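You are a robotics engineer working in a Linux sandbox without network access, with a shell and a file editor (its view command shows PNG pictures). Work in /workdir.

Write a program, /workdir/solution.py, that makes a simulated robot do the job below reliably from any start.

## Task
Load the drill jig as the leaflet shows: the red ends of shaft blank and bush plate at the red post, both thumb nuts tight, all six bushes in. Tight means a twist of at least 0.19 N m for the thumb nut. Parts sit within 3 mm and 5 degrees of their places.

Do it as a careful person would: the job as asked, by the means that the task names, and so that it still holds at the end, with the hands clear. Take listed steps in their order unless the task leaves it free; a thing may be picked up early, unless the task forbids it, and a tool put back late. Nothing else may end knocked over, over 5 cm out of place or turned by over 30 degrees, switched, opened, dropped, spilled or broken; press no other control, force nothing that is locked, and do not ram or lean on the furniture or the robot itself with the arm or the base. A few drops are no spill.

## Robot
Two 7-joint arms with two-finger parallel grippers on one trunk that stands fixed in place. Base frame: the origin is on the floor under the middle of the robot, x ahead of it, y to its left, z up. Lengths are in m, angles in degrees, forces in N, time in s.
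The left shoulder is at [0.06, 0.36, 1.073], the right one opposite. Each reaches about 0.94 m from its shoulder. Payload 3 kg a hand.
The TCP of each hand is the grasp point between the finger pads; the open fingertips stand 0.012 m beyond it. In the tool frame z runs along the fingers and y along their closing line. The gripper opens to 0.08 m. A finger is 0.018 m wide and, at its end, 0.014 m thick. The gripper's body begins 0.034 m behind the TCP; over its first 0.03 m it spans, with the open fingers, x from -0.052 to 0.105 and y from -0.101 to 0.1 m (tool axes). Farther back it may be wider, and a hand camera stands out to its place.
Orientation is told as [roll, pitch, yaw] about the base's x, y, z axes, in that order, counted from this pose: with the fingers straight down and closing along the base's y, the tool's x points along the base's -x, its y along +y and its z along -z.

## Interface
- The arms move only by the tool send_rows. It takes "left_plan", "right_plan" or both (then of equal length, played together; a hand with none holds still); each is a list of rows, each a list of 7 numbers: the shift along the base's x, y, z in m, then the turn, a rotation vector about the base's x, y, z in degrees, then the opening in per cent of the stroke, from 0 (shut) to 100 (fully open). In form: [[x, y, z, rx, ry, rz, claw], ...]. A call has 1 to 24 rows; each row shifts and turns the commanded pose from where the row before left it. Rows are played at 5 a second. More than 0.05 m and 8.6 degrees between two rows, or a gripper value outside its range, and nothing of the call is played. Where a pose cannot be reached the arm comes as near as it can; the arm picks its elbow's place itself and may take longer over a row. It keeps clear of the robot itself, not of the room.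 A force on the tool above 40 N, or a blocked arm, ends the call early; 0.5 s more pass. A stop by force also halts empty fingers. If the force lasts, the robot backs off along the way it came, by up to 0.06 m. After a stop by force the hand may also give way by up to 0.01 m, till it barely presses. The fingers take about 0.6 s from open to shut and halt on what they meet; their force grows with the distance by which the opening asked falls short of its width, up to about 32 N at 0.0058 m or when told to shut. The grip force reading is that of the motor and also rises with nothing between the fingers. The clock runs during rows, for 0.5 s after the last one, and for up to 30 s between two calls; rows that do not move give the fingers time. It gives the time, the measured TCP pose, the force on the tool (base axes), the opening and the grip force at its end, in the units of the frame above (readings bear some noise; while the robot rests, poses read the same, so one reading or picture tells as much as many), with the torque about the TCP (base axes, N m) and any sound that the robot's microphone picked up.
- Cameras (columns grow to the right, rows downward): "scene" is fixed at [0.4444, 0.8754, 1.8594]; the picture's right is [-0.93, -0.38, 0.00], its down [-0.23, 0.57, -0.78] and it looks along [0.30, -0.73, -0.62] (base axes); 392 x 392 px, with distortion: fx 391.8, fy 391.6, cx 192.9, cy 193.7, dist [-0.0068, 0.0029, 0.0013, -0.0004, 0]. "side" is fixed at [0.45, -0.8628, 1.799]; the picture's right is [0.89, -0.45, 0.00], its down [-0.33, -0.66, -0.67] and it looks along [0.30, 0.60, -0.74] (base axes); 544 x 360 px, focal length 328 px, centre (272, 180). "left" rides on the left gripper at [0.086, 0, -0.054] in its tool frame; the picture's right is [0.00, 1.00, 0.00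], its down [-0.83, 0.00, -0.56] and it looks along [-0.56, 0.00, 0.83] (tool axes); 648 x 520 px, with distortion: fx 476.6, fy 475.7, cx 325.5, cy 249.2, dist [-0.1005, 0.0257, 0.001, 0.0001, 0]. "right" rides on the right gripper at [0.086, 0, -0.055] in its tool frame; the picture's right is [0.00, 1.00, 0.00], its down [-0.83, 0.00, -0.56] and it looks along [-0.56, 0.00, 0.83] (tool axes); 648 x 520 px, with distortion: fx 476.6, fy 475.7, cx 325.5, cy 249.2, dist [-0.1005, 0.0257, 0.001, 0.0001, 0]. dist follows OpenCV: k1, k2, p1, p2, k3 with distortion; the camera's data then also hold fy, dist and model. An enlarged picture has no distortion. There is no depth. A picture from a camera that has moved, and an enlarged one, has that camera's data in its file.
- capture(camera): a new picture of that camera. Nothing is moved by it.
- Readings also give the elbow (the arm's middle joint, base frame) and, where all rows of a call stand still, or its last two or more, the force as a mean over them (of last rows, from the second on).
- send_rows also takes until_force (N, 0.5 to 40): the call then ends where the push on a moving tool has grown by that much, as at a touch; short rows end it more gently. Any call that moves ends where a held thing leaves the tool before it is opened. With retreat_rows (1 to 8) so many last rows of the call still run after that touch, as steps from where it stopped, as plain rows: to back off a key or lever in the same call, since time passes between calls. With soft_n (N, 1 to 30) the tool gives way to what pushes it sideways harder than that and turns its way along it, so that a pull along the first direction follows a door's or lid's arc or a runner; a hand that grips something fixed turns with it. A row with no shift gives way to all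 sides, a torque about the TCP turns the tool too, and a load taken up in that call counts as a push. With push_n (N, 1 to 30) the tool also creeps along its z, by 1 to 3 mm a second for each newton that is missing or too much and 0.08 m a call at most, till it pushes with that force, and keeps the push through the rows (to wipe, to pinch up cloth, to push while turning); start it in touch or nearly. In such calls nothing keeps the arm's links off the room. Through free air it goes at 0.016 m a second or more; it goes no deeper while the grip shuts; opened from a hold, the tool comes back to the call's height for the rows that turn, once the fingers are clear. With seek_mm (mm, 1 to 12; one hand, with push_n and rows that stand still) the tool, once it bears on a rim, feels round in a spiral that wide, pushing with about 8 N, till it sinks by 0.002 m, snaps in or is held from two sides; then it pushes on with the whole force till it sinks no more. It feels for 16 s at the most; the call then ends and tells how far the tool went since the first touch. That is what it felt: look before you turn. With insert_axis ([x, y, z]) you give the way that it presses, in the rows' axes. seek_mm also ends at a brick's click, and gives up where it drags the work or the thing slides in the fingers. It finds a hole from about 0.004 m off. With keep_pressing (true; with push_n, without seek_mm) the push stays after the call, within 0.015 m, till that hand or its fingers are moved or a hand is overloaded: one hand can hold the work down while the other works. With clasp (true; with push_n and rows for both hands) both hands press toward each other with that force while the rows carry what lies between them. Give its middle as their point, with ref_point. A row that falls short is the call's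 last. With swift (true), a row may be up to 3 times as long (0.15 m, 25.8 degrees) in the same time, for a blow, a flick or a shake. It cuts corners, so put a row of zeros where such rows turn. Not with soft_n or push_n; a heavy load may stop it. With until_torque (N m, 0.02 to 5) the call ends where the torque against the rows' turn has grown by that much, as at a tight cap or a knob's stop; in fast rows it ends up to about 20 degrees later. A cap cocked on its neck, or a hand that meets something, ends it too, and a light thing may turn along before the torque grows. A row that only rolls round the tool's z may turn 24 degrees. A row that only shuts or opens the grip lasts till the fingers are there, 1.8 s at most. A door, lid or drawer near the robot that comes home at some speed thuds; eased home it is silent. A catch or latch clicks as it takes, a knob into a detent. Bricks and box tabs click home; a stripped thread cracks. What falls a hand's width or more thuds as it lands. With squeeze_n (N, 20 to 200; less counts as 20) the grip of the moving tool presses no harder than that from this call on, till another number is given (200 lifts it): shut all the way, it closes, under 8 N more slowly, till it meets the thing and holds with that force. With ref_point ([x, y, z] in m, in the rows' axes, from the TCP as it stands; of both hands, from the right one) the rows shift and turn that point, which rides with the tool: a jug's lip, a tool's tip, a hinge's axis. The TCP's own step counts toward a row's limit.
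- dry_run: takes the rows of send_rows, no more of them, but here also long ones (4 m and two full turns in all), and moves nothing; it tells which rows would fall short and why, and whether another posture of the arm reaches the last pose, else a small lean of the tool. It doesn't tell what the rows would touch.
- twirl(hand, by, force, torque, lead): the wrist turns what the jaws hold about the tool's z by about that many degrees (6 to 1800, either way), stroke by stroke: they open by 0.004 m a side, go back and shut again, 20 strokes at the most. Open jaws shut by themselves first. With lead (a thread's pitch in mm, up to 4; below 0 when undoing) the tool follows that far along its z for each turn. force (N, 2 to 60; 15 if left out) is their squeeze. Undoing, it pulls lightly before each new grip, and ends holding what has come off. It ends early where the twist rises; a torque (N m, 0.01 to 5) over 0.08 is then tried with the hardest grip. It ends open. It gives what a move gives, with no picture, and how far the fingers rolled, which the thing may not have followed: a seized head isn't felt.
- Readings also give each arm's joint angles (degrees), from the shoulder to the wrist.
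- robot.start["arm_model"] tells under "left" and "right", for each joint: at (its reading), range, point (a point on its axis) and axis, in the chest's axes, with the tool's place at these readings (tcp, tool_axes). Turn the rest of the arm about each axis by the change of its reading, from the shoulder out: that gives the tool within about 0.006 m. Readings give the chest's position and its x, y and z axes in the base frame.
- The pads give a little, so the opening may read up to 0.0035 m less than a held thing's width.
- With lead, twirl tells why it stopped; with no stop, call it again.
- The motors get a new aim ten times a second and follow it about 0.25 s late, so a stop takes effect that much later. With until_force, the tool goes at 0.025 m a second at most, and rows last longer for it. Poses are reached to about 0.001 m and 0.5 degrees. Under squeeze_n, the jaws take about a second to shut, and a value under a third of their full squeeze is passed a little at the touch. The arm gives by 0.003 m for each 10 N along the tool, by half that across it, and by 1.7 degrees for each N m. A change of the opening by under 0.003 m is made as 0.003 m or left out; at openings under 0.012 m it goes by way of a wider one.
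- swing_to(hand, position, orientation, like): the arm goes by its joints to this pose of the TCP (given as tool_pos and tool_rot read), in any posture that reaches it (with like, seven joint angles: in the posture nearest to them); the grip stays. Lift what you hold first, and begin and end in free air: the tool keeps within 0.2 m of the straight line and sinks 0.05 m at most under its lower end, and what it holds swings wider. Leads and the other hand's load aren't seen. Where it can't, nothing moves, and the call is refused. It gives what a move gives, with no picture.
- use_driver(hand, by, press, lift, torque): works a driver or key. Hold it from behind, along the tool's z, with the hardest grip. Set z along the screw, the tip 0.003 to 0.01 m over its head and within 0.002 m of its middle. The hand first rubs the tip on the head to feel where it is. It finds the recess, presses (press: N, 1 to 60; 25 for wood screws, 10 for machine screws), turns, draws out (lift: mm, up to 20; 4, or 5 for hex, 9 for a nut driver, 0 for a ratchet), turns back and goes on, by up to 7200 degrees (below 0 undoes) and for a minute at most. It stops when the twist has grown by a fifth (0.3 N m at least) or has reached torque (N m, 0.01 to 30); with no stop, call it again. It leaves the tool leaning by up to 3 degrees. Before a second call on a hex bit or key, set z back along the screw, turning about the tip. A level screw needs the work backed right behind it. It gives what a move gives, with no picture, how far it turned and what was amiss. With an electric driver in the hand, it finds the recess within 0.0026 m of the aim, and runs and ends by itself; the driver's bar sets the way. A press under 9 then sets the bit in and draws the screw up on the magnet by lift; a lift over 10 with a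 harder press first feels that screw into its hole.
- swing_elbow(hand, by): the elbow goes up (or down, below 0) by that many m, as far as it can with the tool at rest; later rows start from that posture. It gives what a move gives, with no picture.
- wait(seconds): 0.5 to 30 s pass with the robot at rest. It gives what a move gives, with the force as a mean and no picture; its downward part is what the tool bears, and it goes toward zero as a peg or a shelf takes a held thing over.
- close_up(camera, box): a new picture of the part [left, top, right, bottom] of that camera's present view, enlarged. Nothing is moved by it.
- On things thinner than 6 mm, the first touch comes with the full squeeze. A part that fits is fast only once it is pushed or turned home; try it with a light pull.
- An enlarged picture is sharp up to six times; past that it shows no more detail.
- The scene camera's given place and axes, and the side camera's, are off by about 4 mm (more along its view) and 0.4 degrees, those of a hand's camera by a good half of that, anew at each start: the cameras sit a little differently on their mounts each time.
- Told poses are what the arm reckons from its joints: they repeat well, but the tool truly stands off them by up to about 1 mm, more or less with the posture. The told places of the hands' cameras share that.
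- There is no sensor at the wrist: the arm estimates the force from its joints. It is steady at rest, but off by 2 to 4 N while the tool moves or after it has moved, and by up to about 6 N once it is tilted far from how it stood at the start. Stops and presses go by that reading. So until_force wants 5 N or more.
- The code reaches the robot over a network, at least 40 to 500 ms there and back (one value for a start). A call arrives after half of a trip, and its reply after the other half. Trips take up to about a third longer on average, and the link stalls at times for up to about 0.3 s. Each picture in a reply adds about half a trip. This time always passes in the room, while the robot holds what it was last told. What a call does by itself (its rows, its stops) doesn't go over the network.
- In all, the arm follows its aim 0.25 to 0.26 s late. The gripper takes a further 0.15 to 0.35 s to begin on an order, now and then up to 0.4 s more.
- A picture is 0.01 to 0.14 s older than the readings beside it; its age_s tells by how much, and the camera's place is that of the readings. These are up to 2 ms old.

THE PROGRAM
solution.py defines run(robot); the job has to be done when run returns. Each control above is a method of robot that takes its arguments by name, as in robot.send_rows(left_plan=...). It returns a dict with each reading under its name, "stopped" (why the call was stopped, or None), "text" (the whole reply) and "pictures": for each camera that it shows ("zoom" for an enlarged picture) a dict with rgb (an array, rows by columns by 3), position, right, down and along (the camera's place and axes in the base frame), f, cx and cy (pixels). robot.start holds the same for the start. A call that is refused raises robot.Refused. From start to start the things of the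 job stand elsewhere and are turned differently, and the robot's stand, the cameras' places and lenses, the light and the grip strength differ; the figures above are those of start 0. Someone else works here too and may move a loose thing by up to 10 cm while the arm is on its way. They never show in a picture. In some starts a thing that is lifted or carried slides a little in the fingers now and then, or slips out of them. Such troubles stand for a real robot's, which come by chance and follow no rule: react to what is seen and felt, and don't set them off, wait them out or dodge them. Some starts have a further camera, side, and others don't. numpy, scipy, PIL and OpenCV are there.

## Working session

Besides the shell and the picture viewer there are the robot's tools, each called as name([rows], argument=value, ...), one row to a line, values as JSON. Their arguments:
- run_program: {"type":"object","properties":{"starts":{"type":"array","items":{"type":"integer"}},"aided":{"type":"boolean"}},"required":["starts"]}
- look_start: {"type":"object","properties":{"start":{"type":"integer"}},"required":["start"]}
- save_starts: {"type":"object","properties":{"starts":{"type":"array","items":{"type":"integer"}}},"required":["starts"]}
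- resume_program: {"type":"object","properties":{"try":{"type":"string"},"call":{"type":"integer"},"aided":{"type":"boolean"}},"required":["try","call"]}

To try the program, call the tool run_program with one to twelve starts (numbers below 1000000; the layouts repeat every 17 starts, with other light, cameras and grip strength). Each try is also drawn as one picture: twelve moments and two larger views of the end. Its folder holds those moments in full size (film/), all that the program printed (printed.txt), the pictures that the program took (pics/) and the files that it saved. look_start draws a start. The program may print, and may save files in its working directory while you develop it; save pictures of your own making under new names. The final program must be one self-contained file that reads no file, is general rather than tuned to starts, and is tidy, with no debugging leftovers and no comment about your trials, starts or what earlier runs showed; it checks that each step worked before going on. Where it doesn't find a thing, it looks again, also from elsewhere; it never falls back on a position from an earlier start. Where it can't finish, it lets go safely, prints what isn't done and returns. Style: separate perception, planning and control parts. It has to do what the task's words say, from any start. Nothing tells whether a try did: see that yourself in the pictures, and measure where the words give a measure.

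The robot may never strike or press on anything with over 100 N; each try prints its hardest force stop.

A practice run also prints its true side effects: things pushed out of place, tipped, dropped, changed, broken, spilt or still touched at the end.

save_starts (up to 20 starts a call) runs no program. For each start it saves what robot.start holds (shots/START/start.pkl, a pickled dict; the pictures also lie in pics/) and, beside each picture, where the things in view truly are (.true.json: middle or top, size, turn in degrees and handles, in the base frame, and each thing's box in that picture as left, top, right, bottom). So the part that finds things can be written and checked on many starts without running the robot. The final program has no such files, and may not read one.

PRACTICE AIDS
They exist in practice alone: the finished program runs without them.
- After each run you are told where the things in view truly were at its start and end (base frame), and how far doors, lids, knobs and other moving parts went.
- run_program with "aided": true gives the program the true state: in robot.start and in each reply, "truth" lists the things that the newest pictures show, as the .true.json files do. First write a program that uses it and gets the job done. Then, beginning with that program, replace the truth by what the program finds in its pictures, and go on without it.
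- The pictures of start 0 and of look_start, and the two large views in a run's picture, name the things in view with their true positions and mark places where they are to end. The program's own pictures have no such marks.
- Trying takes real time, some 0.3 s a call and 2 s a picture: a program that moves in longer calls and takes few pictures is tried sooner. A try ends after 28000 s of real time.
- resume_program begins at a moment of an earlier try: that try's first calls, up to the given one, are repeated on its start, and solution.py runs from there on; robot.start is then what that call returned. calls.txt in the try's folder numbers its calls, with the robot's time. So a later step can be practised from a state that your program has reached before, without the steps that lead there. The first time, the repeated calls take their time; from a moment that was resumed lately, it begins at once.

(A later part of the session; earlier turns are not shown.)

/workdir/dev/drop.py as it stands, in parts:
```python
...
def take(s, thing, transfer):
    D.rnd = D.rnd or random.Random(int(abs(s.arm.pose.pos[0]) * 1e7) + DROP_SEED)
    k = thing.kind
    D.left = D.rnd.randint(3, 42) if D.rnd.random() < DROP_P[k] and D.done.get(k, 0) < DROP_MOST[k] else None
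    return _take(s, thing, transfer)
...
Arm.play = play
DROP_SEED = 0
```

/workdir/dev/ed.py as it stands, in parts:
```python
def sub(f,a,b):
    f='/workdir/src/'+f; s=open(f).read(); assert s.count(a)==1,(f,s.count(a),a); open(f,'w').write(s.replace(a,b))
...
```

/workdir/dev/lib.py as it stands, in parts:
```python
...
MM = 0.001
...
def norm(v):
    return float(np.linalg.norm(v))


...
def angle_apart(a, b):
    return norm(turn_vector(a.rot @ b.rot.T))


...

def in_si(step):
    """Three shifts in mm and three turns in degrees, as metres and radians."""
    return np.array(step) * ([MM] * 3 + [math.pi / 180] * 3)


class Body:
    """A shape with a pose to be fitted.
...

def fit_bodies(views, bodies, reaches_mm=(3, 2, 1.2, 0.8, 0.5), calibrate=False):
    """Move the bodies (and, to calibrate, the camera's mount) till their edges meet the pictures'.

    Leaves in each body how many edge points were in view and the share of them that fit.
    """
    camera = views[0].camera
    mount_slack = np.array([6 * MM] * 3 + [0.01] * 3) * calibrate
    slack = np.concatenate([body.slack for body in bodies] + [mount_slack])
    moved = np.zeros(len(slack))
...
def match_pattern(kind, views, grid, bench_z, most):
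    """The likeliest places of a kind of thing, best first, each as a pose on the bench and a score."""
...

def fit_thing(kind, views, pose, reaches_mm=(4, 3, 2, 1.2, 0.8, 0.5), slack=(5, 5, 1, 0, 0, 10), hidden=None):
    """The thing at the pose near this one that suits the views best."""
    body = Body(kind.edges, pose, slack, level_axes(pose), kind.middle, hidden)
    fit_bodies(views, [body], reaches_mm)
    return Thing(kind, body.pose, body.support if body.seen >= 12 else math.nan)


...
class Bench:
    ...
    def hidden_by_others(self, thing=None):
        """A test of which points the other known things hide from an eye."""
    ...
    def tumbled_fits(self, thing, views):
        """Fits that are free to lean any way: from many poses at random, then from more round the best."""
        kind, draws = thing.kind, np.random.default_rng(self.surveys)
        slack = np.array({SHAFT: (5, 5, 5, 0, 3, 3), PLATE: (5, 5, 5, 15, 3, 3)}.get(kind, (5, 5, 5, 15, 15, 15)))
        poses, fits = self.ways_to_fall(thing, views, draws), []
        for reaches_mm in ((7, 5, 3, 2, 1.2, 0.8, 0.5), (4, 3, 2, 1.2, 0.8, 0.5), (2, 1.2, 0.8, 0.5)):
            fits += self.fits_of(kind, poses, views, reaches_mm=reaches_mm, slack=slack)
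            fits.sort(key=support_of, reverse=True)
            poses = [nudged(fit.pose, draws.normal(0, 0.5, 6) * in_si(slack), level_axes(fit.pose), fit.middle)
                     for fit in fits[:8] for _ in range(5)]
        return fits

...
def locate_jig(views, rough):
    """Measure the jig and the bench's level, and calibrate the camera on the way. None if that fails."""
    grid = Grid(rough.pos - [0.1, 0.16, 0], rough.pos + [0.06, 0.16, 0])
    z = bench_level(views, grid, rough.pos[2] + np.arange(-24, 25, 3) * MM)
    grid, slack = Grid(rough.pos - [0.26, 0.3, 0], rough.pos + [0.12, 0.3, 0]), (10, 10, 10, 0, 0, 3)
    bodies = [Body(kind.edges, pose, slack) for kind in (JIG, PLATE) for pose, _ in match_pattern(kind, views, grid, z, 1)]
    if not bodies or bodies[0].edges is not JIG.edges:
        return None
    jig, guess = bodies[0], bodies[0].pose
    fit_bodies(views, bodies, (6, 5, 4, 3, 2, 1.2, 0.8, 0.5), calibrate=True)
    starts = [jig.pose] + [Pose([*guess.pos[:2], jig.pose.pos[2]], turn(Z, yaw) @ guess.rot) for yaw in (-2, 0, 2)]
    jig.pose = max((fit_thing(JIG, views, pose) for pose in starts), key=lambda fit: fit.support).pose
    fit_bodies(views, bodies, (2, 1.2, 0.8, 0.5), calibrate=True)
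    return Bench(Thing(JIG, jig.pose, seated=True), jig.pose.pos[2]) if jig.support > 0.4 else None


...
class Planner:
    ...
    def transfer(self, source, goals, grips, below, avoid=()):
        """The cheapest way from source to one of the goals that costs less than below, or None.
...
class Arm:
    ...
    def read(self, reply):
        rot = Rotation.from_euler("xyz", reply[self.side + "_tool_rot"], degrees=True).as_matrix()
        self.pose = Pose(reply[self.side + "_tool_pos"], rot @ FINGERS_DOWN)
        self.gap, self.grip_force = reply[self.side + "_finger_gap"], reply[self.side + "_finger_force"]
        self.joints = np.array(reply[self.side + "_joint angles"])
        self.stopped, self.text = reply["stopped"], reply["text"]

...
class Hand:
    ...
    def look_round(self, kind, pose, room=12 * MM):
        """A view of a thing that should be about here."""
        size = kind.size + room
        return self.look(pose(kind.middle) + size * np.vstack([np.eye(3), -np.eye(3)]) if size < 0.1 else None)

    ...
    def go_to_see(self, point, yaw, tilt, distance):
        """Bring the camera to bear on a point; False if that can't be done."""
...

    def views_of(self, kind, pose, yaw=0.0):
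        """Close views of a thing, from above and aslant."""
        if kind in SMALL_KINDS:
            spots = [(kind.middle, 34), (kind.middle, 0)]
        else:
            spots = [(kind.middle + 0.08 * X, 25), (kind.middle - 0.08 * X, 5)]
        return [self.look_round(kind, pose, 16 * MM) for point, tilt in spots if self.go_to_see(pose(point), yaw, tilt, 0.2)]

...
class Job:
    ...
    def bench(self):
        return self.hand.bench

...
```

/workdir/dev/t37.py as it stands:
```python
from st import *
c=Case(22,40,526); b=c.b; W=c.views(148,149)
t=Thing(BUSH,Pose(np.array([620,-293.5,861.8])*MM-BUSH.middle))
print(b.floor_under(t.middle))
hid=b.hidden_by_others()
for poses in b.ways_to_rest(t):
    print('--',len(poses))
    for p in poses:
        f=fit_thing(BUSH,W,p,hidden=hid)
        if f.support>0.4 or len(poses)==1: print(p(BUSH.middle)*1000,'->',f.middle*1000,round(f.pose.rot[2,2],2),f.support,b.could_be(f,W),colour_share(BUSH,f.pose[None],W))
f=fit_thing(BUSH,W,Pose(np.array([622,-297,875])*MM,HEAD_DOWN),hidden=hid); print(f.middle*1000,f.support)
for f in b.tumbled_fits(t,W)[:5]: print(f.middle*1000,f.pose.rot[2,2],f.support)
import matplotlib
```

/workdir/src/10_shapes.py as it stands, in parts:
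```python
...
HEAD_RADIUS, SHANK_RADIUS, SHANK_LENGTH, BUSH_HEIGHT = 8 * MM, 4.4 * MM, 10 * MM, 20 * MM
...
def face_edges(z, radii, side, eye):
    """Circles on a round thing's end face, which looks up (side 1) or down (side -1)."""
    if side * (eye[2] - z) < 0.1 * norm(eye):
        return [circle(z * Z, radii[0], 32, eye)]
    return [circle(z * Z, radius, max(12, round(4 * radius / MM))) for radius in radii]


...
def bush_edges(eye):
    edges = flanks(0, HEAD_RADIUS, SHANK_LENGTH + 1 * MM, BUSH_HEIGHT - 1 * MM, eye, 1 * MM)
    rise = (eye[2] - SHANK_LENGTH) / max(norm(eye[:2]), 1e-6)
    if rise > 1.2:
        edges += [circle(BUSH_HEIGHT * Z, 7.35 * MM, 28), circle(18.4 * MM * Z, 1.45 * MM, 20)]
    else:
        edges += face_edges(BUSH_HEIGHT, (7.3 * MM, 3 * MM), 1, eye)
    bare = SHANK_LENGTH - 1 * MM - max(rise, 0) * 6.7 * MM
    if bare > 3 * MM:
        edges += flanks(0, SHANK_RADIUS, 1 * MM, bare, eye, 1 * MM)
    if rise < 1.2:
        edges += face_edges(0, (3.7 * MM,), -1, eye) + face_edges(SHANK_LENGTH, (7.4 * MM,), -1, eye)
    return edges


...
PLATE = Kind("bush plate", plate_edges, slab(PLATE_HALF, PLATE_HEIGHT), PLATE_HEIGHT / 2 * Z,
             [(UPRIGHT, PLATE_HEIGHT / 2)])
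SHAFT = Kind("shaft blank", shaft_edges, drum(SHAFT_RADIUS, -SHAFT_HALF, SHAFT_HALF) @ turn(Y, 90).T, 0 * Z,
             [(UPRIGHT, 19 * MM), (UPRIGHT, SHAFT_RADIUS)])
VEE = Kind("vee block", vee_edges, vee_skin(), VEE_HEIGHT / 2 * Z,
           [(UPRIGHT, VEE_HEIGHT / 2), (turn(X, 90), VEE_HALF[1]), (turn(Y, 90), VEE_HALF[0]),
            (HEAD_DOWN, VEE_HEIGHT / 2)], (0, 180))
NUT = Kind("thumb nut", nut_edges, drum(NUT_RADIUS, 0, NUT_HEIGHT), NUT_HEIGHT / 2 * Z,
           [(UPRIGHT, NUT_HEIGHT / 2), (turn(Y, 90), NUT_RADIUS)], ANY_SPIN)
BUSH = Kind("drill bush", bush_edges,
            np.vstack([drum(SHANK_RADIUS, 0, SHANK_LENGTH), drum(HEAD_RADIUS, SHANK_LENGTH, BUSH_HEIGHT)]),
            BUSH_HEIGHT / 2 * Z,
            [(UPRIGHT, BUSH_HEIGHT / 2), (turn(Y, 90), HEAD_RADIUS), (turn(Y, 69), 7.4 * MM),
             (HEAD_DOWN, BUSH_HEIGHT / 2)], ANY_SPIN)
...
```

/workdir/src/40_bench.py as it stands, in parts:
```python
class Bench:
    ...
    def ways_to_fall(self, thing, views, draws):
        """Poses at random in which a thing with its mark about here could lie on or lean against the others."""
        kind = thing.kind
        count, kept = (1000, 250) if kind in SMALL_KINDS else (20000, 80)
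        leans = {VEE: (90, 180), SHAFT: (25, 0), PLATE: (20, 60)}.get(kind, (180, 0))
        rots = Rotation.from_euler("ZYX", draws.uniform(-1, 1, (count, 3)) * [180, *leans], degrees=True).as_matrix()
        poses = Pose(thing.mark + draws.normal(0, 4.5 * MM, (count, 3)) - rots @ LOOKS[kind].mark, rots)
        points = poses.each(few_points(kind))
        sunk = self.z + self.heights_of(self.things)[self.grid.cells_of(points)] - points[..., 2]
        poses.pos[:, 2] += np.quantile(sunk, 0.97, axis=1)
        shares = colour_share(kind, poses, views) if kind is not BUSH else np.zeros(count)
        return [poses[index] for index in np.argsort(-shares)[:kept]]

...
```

```bash
cd /workdir/dev && python3 - <<'EOF'
from ed import *
sub('10_shapes.py','face_edges(0, (3.7 * MM,), -1, eye) + face_edges(SHANK_LENGTH, (7.4 * MM,), -1, eye)','face_edges(0, (3.55 * MM, 1.45 * MM), -1, eye) + face_edges(SHANK_LENGTH, (7.4 * MM,), -1, eye)')
sub('40_bench.py','leans = {VEE: (90, 180), SHAFT: (25, 0), PLATE: (20, 60)}.get(kind, (180, 0))','leans = {VEE: (90, 180), SHAFT: (25, 0), PLATE: (20, 60), NUT: (90, 0), BUSH: (180, 0)}[kind]')
EOF
cd .. && python3 build.py && cd dev && python3 t37.py 2>&1 | head -14; python3 lint.py; cat ../build.py; cat drops.py; python3 drops.py 22 | cut -c1-170 | head -70
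```

```text
0.8547560825801399
-- 1
[ 622.   -301.54  854.76] -> [ 619.84 -302.22  854.6 ] 1.0 0.1875 True [0.57]
-- 1
[ 620.   -293.5   854.76] -> [ 621.62 -296.31  854.26] 1.0 0.6696428571428571 True [0.71]
-- 1
[ 620.   -293.5   864.76] -> [ 621.26 -293.02  865.31] 1.0 0.25 True [0.7]
-- 12
-- 12
[ 620.   -293.5   862.16] -> [ 622.89 -292.49  860.04] 0.36 0.4114583333333333 True [0.76]
-- 1
[ 620.   -293.5   864.76] -> [ 621.51 -296.28  865.76] -1.0 0.7861635220125787 True [0.9]
[ 621.51 -296.38  865.87] 0.7484276729559748
[ 622.89 -296.24  855.78] 0.9887362306779786 0.796875
undefined []
unused []
long [747, 996, 1009, 1010, 1367, 1630, 1647, 1665]
import glob,sys
parts=[open(f).read() for f in sorted(glob.glob('/workdir/src/[0-9]*.py'))]
s=''.join(parts).rstrip()+'\n'
open('/workdir/dev/lib.py','w').write(s)
for f in sys.argv[1:]: s+='\n\n'+open(f).read()
open('/workdir/solution.py','w').write(s)
compile(s,'solution.py','exec')
import re,sys,glob
for f in sorted(glob.glob(f'/workdir/runs/{int(sys.argv[1]):03d}_start{sys.argv[2] if len(sys.argv)>2 else "*"}/trace.txt')):
    L=open(f).read().split('\n'); print(f.split('/')[-2], L[-2][-30:])
    for i,l in enumerate(L):
        if '## Setback' in l:
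            d=[x for x in L[max(0,i-3):i] if 'DROP' in x]; out=l.split(']')[0][1:]+' '+l.split('Setback: the ')[-1][:26]
            if d: out+=' @'+' '.join(v.split('.')[0] for v in d[0].split('[')[2].split(']')[0].split())
            n=s=0
            for x in L[i+1:]:
                if '## Setback' in x: break
                if 'remap' in x: s+=1
                if 'recognise' in x:
                    m=re.search(r'-> \w+ \w+ \[([^\]]*)\] up (\S+) s(\S+) (?:err \[([^\]]*)\])?.*col (\S+)',x)
                    if m: out+=f" | sv{s} x{n} [{' '.join(v.split('.')[0] for v in m[1].split())}] up{m[2]} s{m[3]} e{max(abs(float(v)) for v in (m[4] or '0').split())} c{m[5]}"
                    else: n+=1
                if 'PLAN' in x: out+=' :: '+re.search(r':: (\S+)',x)[1]+(' aside' if 'seat None' in x else ''); break
            print('  ',out)
022_start34 [459 p106 1258s] end, cpu 86
   90 p38 210s vee block slipped out of t @632 -508 925 | sv0 x0 [630 -508 815] up1.00 s0.96 e0.5 c0.96 :: c0.3
   111 p43 248s vee block slipped out of t @621 -283 870 | sv0 x0 [622 -283 825] up1.00 s0.93 e0.6 c0.92 :: c4.7
   128 p47 285s vee block slipped out of t @622 -167 882 | sv0 x0 [622 -167 825] up1.00 s0.97 e0.5 c0.96 :: c4.0
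   195 p60 408s thumb nut slipped out of t @622 -363 914 | sv0 x0 [622 -363 870] up1.00 s0.98 e0.4 c0.87 :: c1.0
   341 p80 1008s drill bush slipped out of  @621 -235 916 | sv0 x0 [622 -236 855] up1.00 s0.96 e0.8 c0.83 :: c0.8
   386 p90 1096s drill bush slipped out of  @696 -103 875 | sv0 x0 [698 -104 809] up1.00 s0.97 e1.0 c0.83 :: c2.3
   407 p94 1141s drill bush slipped out of  @622 -263 916 | sv0 x0 [622 -266 861] up0.72 s0.94 e0.6 c0.93 :: c4.1
022_start36 [582 p156 1452s] end, cpu 268
   124 p45 254s shaft blank slipped out of @564 -228 922 | sv1 x0 [555 -221 830] up0.98 s0.49 e1.6 c0.87 :: c2.4
   198 p67 407s bush plate slipped out of  @573 -229 897 | sv1 x0 [573 -229 862] up1.00 s0.70 e1.0 c0.49 :: c0.1
   244 p83 508s bush plate slipped out of  @572 -229 884 | sv1 x0 [573 -229 849] up1.00 s0.66 e1.3 c0.47 :: c0.5
   367 p107 1059s drill bush slipped out of  @573 -155 905 | sv0 x0 [568 -153 862] up0.71 s0.94 e1.0 c0.89 :: c1.8
   409 p115 1130s drill bush slipped out of  @564 -187 923 | sv1 x1 [504 -143 808] up0.00 s0.89 e0.7 c0.86 :: c10.8 aside
   460 p134 1258s drill bush slipped out of  @479 -107 864 | sv0 x0 [480 -107 808] up0.36 s0.89 e1.3 c0.82 :: c7.5
022_start39 [541 p142 1472s] end, cpu 254
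   87 p39 233s vee block slipped out of t @621 -333 883 | sv0 x0 [626 -338 831] up1.00 s0.96 e0.7 c0.97 :: c0.1
   123 p48 312s vee block slipped out of t @622 -218 871 | sv0 x0 [622 -218 825] up1.00 s0.98 e0.5 c0.97 :: c6.0
   188 p60 418s thumb nut slipped out of t @489 -115 923 | sv0 x0 [490 -115 808] up-1.00 s0.86 e1.0 c0.61 :: c0.5
   230 p66 673s hand has no room at the th | sv1 x0 [490 -115 808] up-1.00 s0.84 e1.1 c0.61
   265 p81 752s hand has no room at the th | sv1 x0 [490 -114 808] up1.00 s0.79 e1.3 c0.63 :: c0.5
   306 p98 849s thumb nut slipped out of t @490 -115 874 | sv0 x0 [490 -115 807] up1.00 s0.83 e0.9 c0.55 :: c0.7
   366 p107 1125s drill bush slipped out of  @622 -205 905 | sv0 x0 [622 -205 856] up1.00 s0.92 e1.2 c0.83 :: c2.4
   435 p121 1277s drill bush slipped out of  @621 -232 917 | sv0 x0 [623 -236 861] up0.72 s0.94 e0.8 c0.86 :: c5.4
   459 p126 1328s drill bush slipped out of  @621 -314 905 | sv0 x0 [622 -313 856] up1.00 s0.87 e1.0 c0.83 :: c0.7
022_start40 [710 p204 1756s] end, cpu 278
   81 p38 171s vee block is no longer the | sv1 x2 [628 -502 815] up1.00 s0.99 e0.3 c0.92 :: c8.5
   137 p59 310s vee block slipped out of t @621 -283 881 | sv0 x0 [622 -283 825] up1.00 s0.98 e0.6 c0.84 :: c4.7
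   178 p67 378s shaft blank slipped out of @490 -233 921 | sv1 x0 [480 -232 817] up0.99 s0.70 e0.4 c0.86 :: c4.9
   219 p82 474s shaft blank slipped out of @530 -229 922 | sv1 x0 [504 -222 814] up0.99 s0.58 e0.7 c0.83 :: c6.6
   475 p128 1283s drill bush slipped out of  @621 -208 892 | sv0 x0 [622 -207 855] up1.00 s0.97 e0.4 c0.85 :: c0.9
   493 p132 1318s drill bush slipped out of  @621 -263 916 | sv1 x1 [622 -295 855] up0.99 s0.77 e9.8 c0.82 :: c1.3
   555 p154 1434s drill bush slipped out of  @621 -301 900 | sv1 x2 [495 -307 807] up0.00 s0.90 e0.7 c0.94 :: c15.0 aside
   626 p179 1599s drill bush slipped out of  | sv1 x1 [507 -461 808] up0.00 s0.88 e0.6 c0.86 :: c11.8
022_start41 [466 p101 1918s] end, cpu 82
   100 p39 238s vee block slipped out of t @671 -282 869 | sv0 x0 [672 -283 824] up1.00 s0.94 e1.0 c0.96 :: c4.6
   122 p44 279s vee block slipped out of t @671 -167 870 | sv0 x0 [672 -167 825] up1.00 s0.97 e1.0 c0.96 :: c5.0
   140 p48 310s shaft blank slipped out of @534 -229 921 | sv1 x0 [524 -230 819] up1.00 s0.66 e0.5 c0.84 :: c5.5
022_start43 [567 p155 1440s] end, cpu 190
   85 p37 163s vee block slipped out of t @571 -333 899 | sv1 x1 [594 -351 831] up1.00 s0.97 e0.8 c0.90 :: c0.1
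   175 p64 360s shaft blank slipped out of @423 -280 885 | sv1 x0 [424 -280 819] up1.00 s0.75 e0.5 c0.82 :: c3.6
   237 p83 495s bush plate slipped out of  @497 -267 923 | sv1 x0 [498 -267 806] up1.00 s0.95 e0.8 c0.58 :: c4.3
   284 p99 611s bush plate slipped out of  @572 -280 913 | sv1 x0 [572 -280 849] up1.00 s0.88 e0.9 c0.53 :: c0.5
   330 p115 692s thumb nut slipped out of t @571 -414 913 | sv0 x0 [572 -414 870] up1.00 s0.97 e0.5 c0.82 :: c1.0
   514 p145 1351s drill bush slipped out of  @635 -28 877 | sv0 x0 [635 -28 810] up1.00 s0.89 e1.5 c0.92 :: c0.5
```

```bash
cd /workdir/dev && awk 'length>120{print FILENAME": "FNR": "$0}' ../src/*.py; cat smoke.py; cat lint.py
```

```text
../src/30_survey.py: 179:     score = ndimage.gaussian_filter(space * free, 0.6 * size, mode="constant") - ndimage.gaussian_filter(space, 2 * size)
../src/40_bench.py: 183:     bodies = [Body(kind.edges, pose, slack) for kind in (JIG, PLATE) for pose, _ in match_pattern(kind, views, grid, z, 1)]
../src/40_bench.py: 196:     fit = fit_thing(thing.kind, views, seat, (2, 1.2, 0.8, 0.5), (0.6, 0.6, 1.5, 1, 1, 1), bench.hidden_by_others(thing))
../src/40_bench.py: 197:     return fit.support > 0.42 and norm(fit.middle - seat(thing.kind.middle)) < 2 * MM and angle_apart(fit.pose, seat) < 3
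../src/50_plan.py: 355:         tries = [(rests[:1], False)] + [(rests[:1], True)] * (kind is not VEE) + [(rests[1:], False)] * (not self.thing.upright)
../src/70_hand.py: 96:         return [self.look_round(kind, pose, 16 * MM) for point, tilt in spots if self.go_to_see(pose(point), yaw, tilt, 0.2)]
../src/70_hand.py: 113:         if norm((seen.middle - transfer.source(kind.middle))[:2]) > 3 * MM or angle_apart(seen.pose, transfer.source) > 6:
../src/70_hand.py: 131:         seen = fit_thing(kind, views, thing.pose, (2, 1.2, 0.8, 0.5), (1.5, 1.5, 1, 0, 0, 2), self.bench.hidden_by_others(thing))
"""smoke.py RUN START [until]: replay a recording against the present solution.py"""
import sys,types
from replay import *
M=types.ModuleType('sol'); sys.modules['sol']=M; exec(open('/workdir/solution.py').read(),M.__dict__)
M.say=lambda *a: print(f'[{M.R.n}]',*a,flush=True)
try: M.run(Replay(rundir(sys.argv[1],sys.argv[2]),int(sys.argv[3]) if len(sys.argv)>3 else 10**9),save=False)
except End as e: print(e)
import ast,builtins,sys
src=open(sys.argv[1] if len(sys.argv)>1 else '/workdir/dev/lib.py').read(); t=ast.parse(src)
defs=set(dir(builtins)); uses={}; attrs=set(); meths={}
for n in ast.walk(t):
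    if isinstance(n,(ast.FunctionDef,ast.ClassDef)): defs.add(n.name); meths[n.name]=n.lineno
    elif isinstance(n,ast.arg): defs.add(n.arg)
    elif isinstance(n,ast.alias): defs.add((n.asname or n.name).split('.')[0]); meths[(n.asname or n.name)]=0
    elif isinstance(n,ast.ExceptHandler) and n.name: defs.add(n.name)
    elif isinstance(n,ast.Name):
        if isinstance(n.ctx,ast.Load): uses.setdefault(n.id,n.lineno)
        else: defs.add(n.id); meths.setdefault(n.id,n.lineno)
    elif isinstance(n,ast.Attribute): attrs.add(n.attr)
print('undefined',[(k,v) for k,v in uses.items() if k not in defs])
print('unused',[(k,v) for k,v in meths.items() if k not in uses and k not in attrs and not k.startswith('_')])
print('long',[i+1 for i,l in enumerate(src.split('\n')) if len(l)>120])
```

```bash
cd /workdir/dev && python3 - <<'EOF'
from ed import *
sub('30_survey.py','''    score = ndimage.gaussian_filter(space * free, 0.6 * size, mode="constant") - ndimage.gaussian_filter(space, 2 * size)
''','''    around = ndimage.gaussian_filter(space, 2 * size)
    score = ndimage.gaussian_filter(space * free, 0.6 * size, mode="constant") - around
''')
sub('40_bench.py','''    bodies = [Body(kind.edges, pose, slack) for kind in (JIG, PLATE) for pose, _ in match_pattern(kind, views, grid, z, 1)]
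''','''    bodies = [Body(kind.edges, pose, slack)
              for kind in (JIG, PLATE) for pose, _ in match_pattern(kind, views, grid, z, 1)]
''')
sub('40_bench.py','''    fit = fit_thing(thing.kind, views, seat, (2, 1.2, 0.8, 0.5), (0.6, 0.6, 1.5, 1, 1, 1), bench.hidden_by_others(thing))
    return fit.support > 0.42 and norm(fit.middle - seat(thing.kind.middle)) < 2 * MM and angle_apart(fit.pose, seat) < 3
''','''    fit = fit_thing(thing.kind, views, seat, FINE_MM, (0.6, 0.6, 1.5, 1, 1, 1), bench.hidden_by_others(thing))
    near = norm(fit.middle - seat(thing.kind.middle)) < 2 * MM and angle_apart(fit.pose, seat) < 3
    return near and fit.support > 0.42
''')
sub('50_plan.py','''        tries = [(rests[:1], False)] + [(rests[:1], True)] * (kind is not VEE) + [(rests[1:], False)] * (not self.thing.upright)
''','''        tries = [(rests[:1], False)]
        if kind is not VEE:
            tries.append((rests[:1], True))
        if not self.thing.upright:
            tries.append((rests[1:], False))
''')
sub('70_hand.py','''        return [self.look_round(kind, pose, 16 * MM) for point, tilt in spots if self.go_to_see(pose(point), yaw, tilt, 0.2)]
''','''        return [self.look_round(kind, pose, 16 * MM)
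                for point, tilt in spots if self.go_to_see(pose(point), 0, tilt, 0.2)]
''')
sub('70_hand.py','def views_of(self, kind, pose, yaw=0.0):','def views_of(self, kind, pose):')
sub('70_hand.py','''        if norm((seen.middle - transfer.source(kind.middle))[:2]) > 3 * MM or angle_apart(seen.pose, transfer.source) > 6:
''','''        shift = seen.middle - transfer.source(kind.middle)
        if norm(shift[:2]) > 3 * MM or angle_apart(seen.pose, transfer.source) > 6:
''')
sub('70_hand.py','''thing.pose, (2, 1.2, 0.8, 0.5), (1.5,''','''thing.pose, FINE_MM, (1.5,''')
import re
# name the schedules of the edge search
sub('20_view.py','''def in_si(step):''','''# How far from the model's edges a fit looks for the picture's, round by round.
FINE_MM = (2, 1.2, 0.8, 0.5)
COARSE_MM = (4, 3, *FINE_MM)


def in_si(step):''')
sub('20_view.py','def fit_bodies(views, bodies, reaches_mm=(3, 2, 1.2, 0.8, 0.5), calibrate=False):','def fit_bodies(views, bodies, reaches_mm, calibrate=False):')
for f in ('30_survey.py','40_bench.py'):
    p='/workdir/src/'+f; s=open(p).read()
    s=s.replace('(6, 5, 4, 3, 2, 1.2, 0.8, 0.5)','(6, 5, *COARSE_MM)').replace('(7, 5, 3, 2, 1.2, 0.8, 0.5)','(7, 5, 3, *FINE_MM)').replace('(4, 3, 2, 1.2, 0.8, 0.5)','COARSE_MM').replace('(2, 1.2, 0.8, 0.5)','FINE_MM')
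    open(p,'w').write(s)
EOF
grep -n "fit_bodies\|0.8, 0.5" ../src/*.py | cut -c1-170; grep -n "views_of" ../src/*.py | cut -c1-150
cat > ../build.py <<'EOF'
import glob,sys
parts=[open(f).read().strip('\n') for f in sorted(glob.glob('/workdir/src/[0-9]*.py'))]
s='\n\n\n'.join(parts)+'\n'
open('/workdir/dev/lib.py','w').write(s)
for f in sys.argv[1:]: s+='\n\n'+open(f).read()
open('/workdir/solution.py','w').write(s)
compile(s,'solution.py','exec')
EOF
sed -i 's/randint(3, 42)/randint(7, 26)/; s/DROP_SEED = 0/DROP_SEED = 1/' drop.py
cd .. && python3 build.py dev/dbg.py && cd dev && python3 lint.py && timeout 500 python3 smoke.py 20 16 130 | tail -12 | cut -c1-200
```

```text
../src/20_view.py:152:FINE_MM = (2, 1.2, 0.8, 0.5)
../src/20_view.py:188:def fit_bodies(views, bodies, reaches_mm, calibrate=False):
../src/30_survey.py:219:    fit_bodies(views, [body], reaches_mm)
../src/30_survey.py:230:        fit_bodies([view], [body], FINE_MM)
../src/40_bench.py:188:    fit_bodies(views, bodies, (6, 5, *COARSE_MM), calibrate=True)
../src/40_bench.py:191:    fit_bodies(views, bodies, FINE_MM, calibrate=True)
../src/70_hand.py:90:    def views_of(self, kind, pose):
../src/70_hand.py:106:        for look in (lambda: [self.look_round(kind, transfer.source)], lambda: self.views_of(kind, transfer.source)):
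../src/80_job.py:81:            views = self.hand.views_of(kind, candidate.pose) if kind in SMALL_KINDS else wide_views
../src/80_job.py:105:                or is_seated(thing, hand.views_of(thing.kind, seat), seat, self.bench))
undefined []
unused []
long []
[33] locate_jig [ 721.4 -230.5  799.9] [-90.   0.   0.] mount [-0.4  1.4  0.2] (6s)
[33] remap 13 views (6s)
[37] recognise vee block guess [ 575.4 -476.5  814.9] -> vee block [ 573.4 -476.9  815.1] up 1.00 s0.97 err [-0.6  0.1  0.1] tilt 0 yaw 83.0 col 0.99 
[41] recognise vee block guess [ 779.4 -428.5  814.9] -> vee block [ 780.4 -427.8  815.2] up 1.00 s0.99 err [-0.6  0.2  0.2] tilt 0 yaw -134.0 col 0.89 
[41] recognise shaft blank guess [ 573.4 -118.5  818.9] -> shaft blank [ 573.5 -230.7  819.6] up 1.00 s0.64 err [-0.5 -0.7  0.6] tilt 0 yaw 90.0 col 0.76 
[41] recognise bush plate guess [ 634.1 -430.5  805.9] -> bush plate [ 631.4 -327.2  806.1] up 1.00 s0.81 err [-0.6 -0.2  0.1] tilt 0 yaw -89.0 col 0.82 
diverged at 43: send_rows vs close_up
```

```bash
cd /workdir/dev && timeout 500 python3 smoke.py 22 41 99 | tail -8 | cut -c1-200; cd .. && python3 build.py dev/dbg.py dev/drop.py
```

```text
[80] recognise drill bush guess [772.1 264.8 810. ] -> None err [123.1 150.8   0. ] tilt 0 yaw -38.0 (5s)
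[85] recognise drill bush guess [734.1 -53.2 810. ] -> drill bush [734.  -53.1 809.9] up 1.00 s0.83 err [-0.   0.9 -0.1] tilt 0 yaw -77.0 col 0.80 
[85] PLAN vee block [ 723.9 -484.1  815.6] up 1.00 s0.91 err [-0.1  0.9  0.6] tilt 0 yaw -48.0 :: c6.2 g4.1 sw0 firm 1 seat 54 room4 sh0 pick [133.   5.   0.] place [90.  5.  0.] tool [ 1.5 31.9]
[87] again 1 vee block [ 724.2 -484.8  815.4] up 1.00 s1.00 err [0.2 0.2 0.4] tilt 0 yaw -48.0
[96] take gap 35.8 hold [-1.4 -0.  31.9] [180.    5.1 180. ] joints [ -22.5   35.9   13.7  101.2  -17.    40.8 -131.4] 
[98] fit_held vee block moved [-0.5  0.1  0.4] [ 0.1 -0.4 -0. ] err [-0.3  0.6 -0.4] tilt 0 yaw -90.0 
[98] correction [-0.4 -0.3 -0.2] yaw 0.03 
end of record
```

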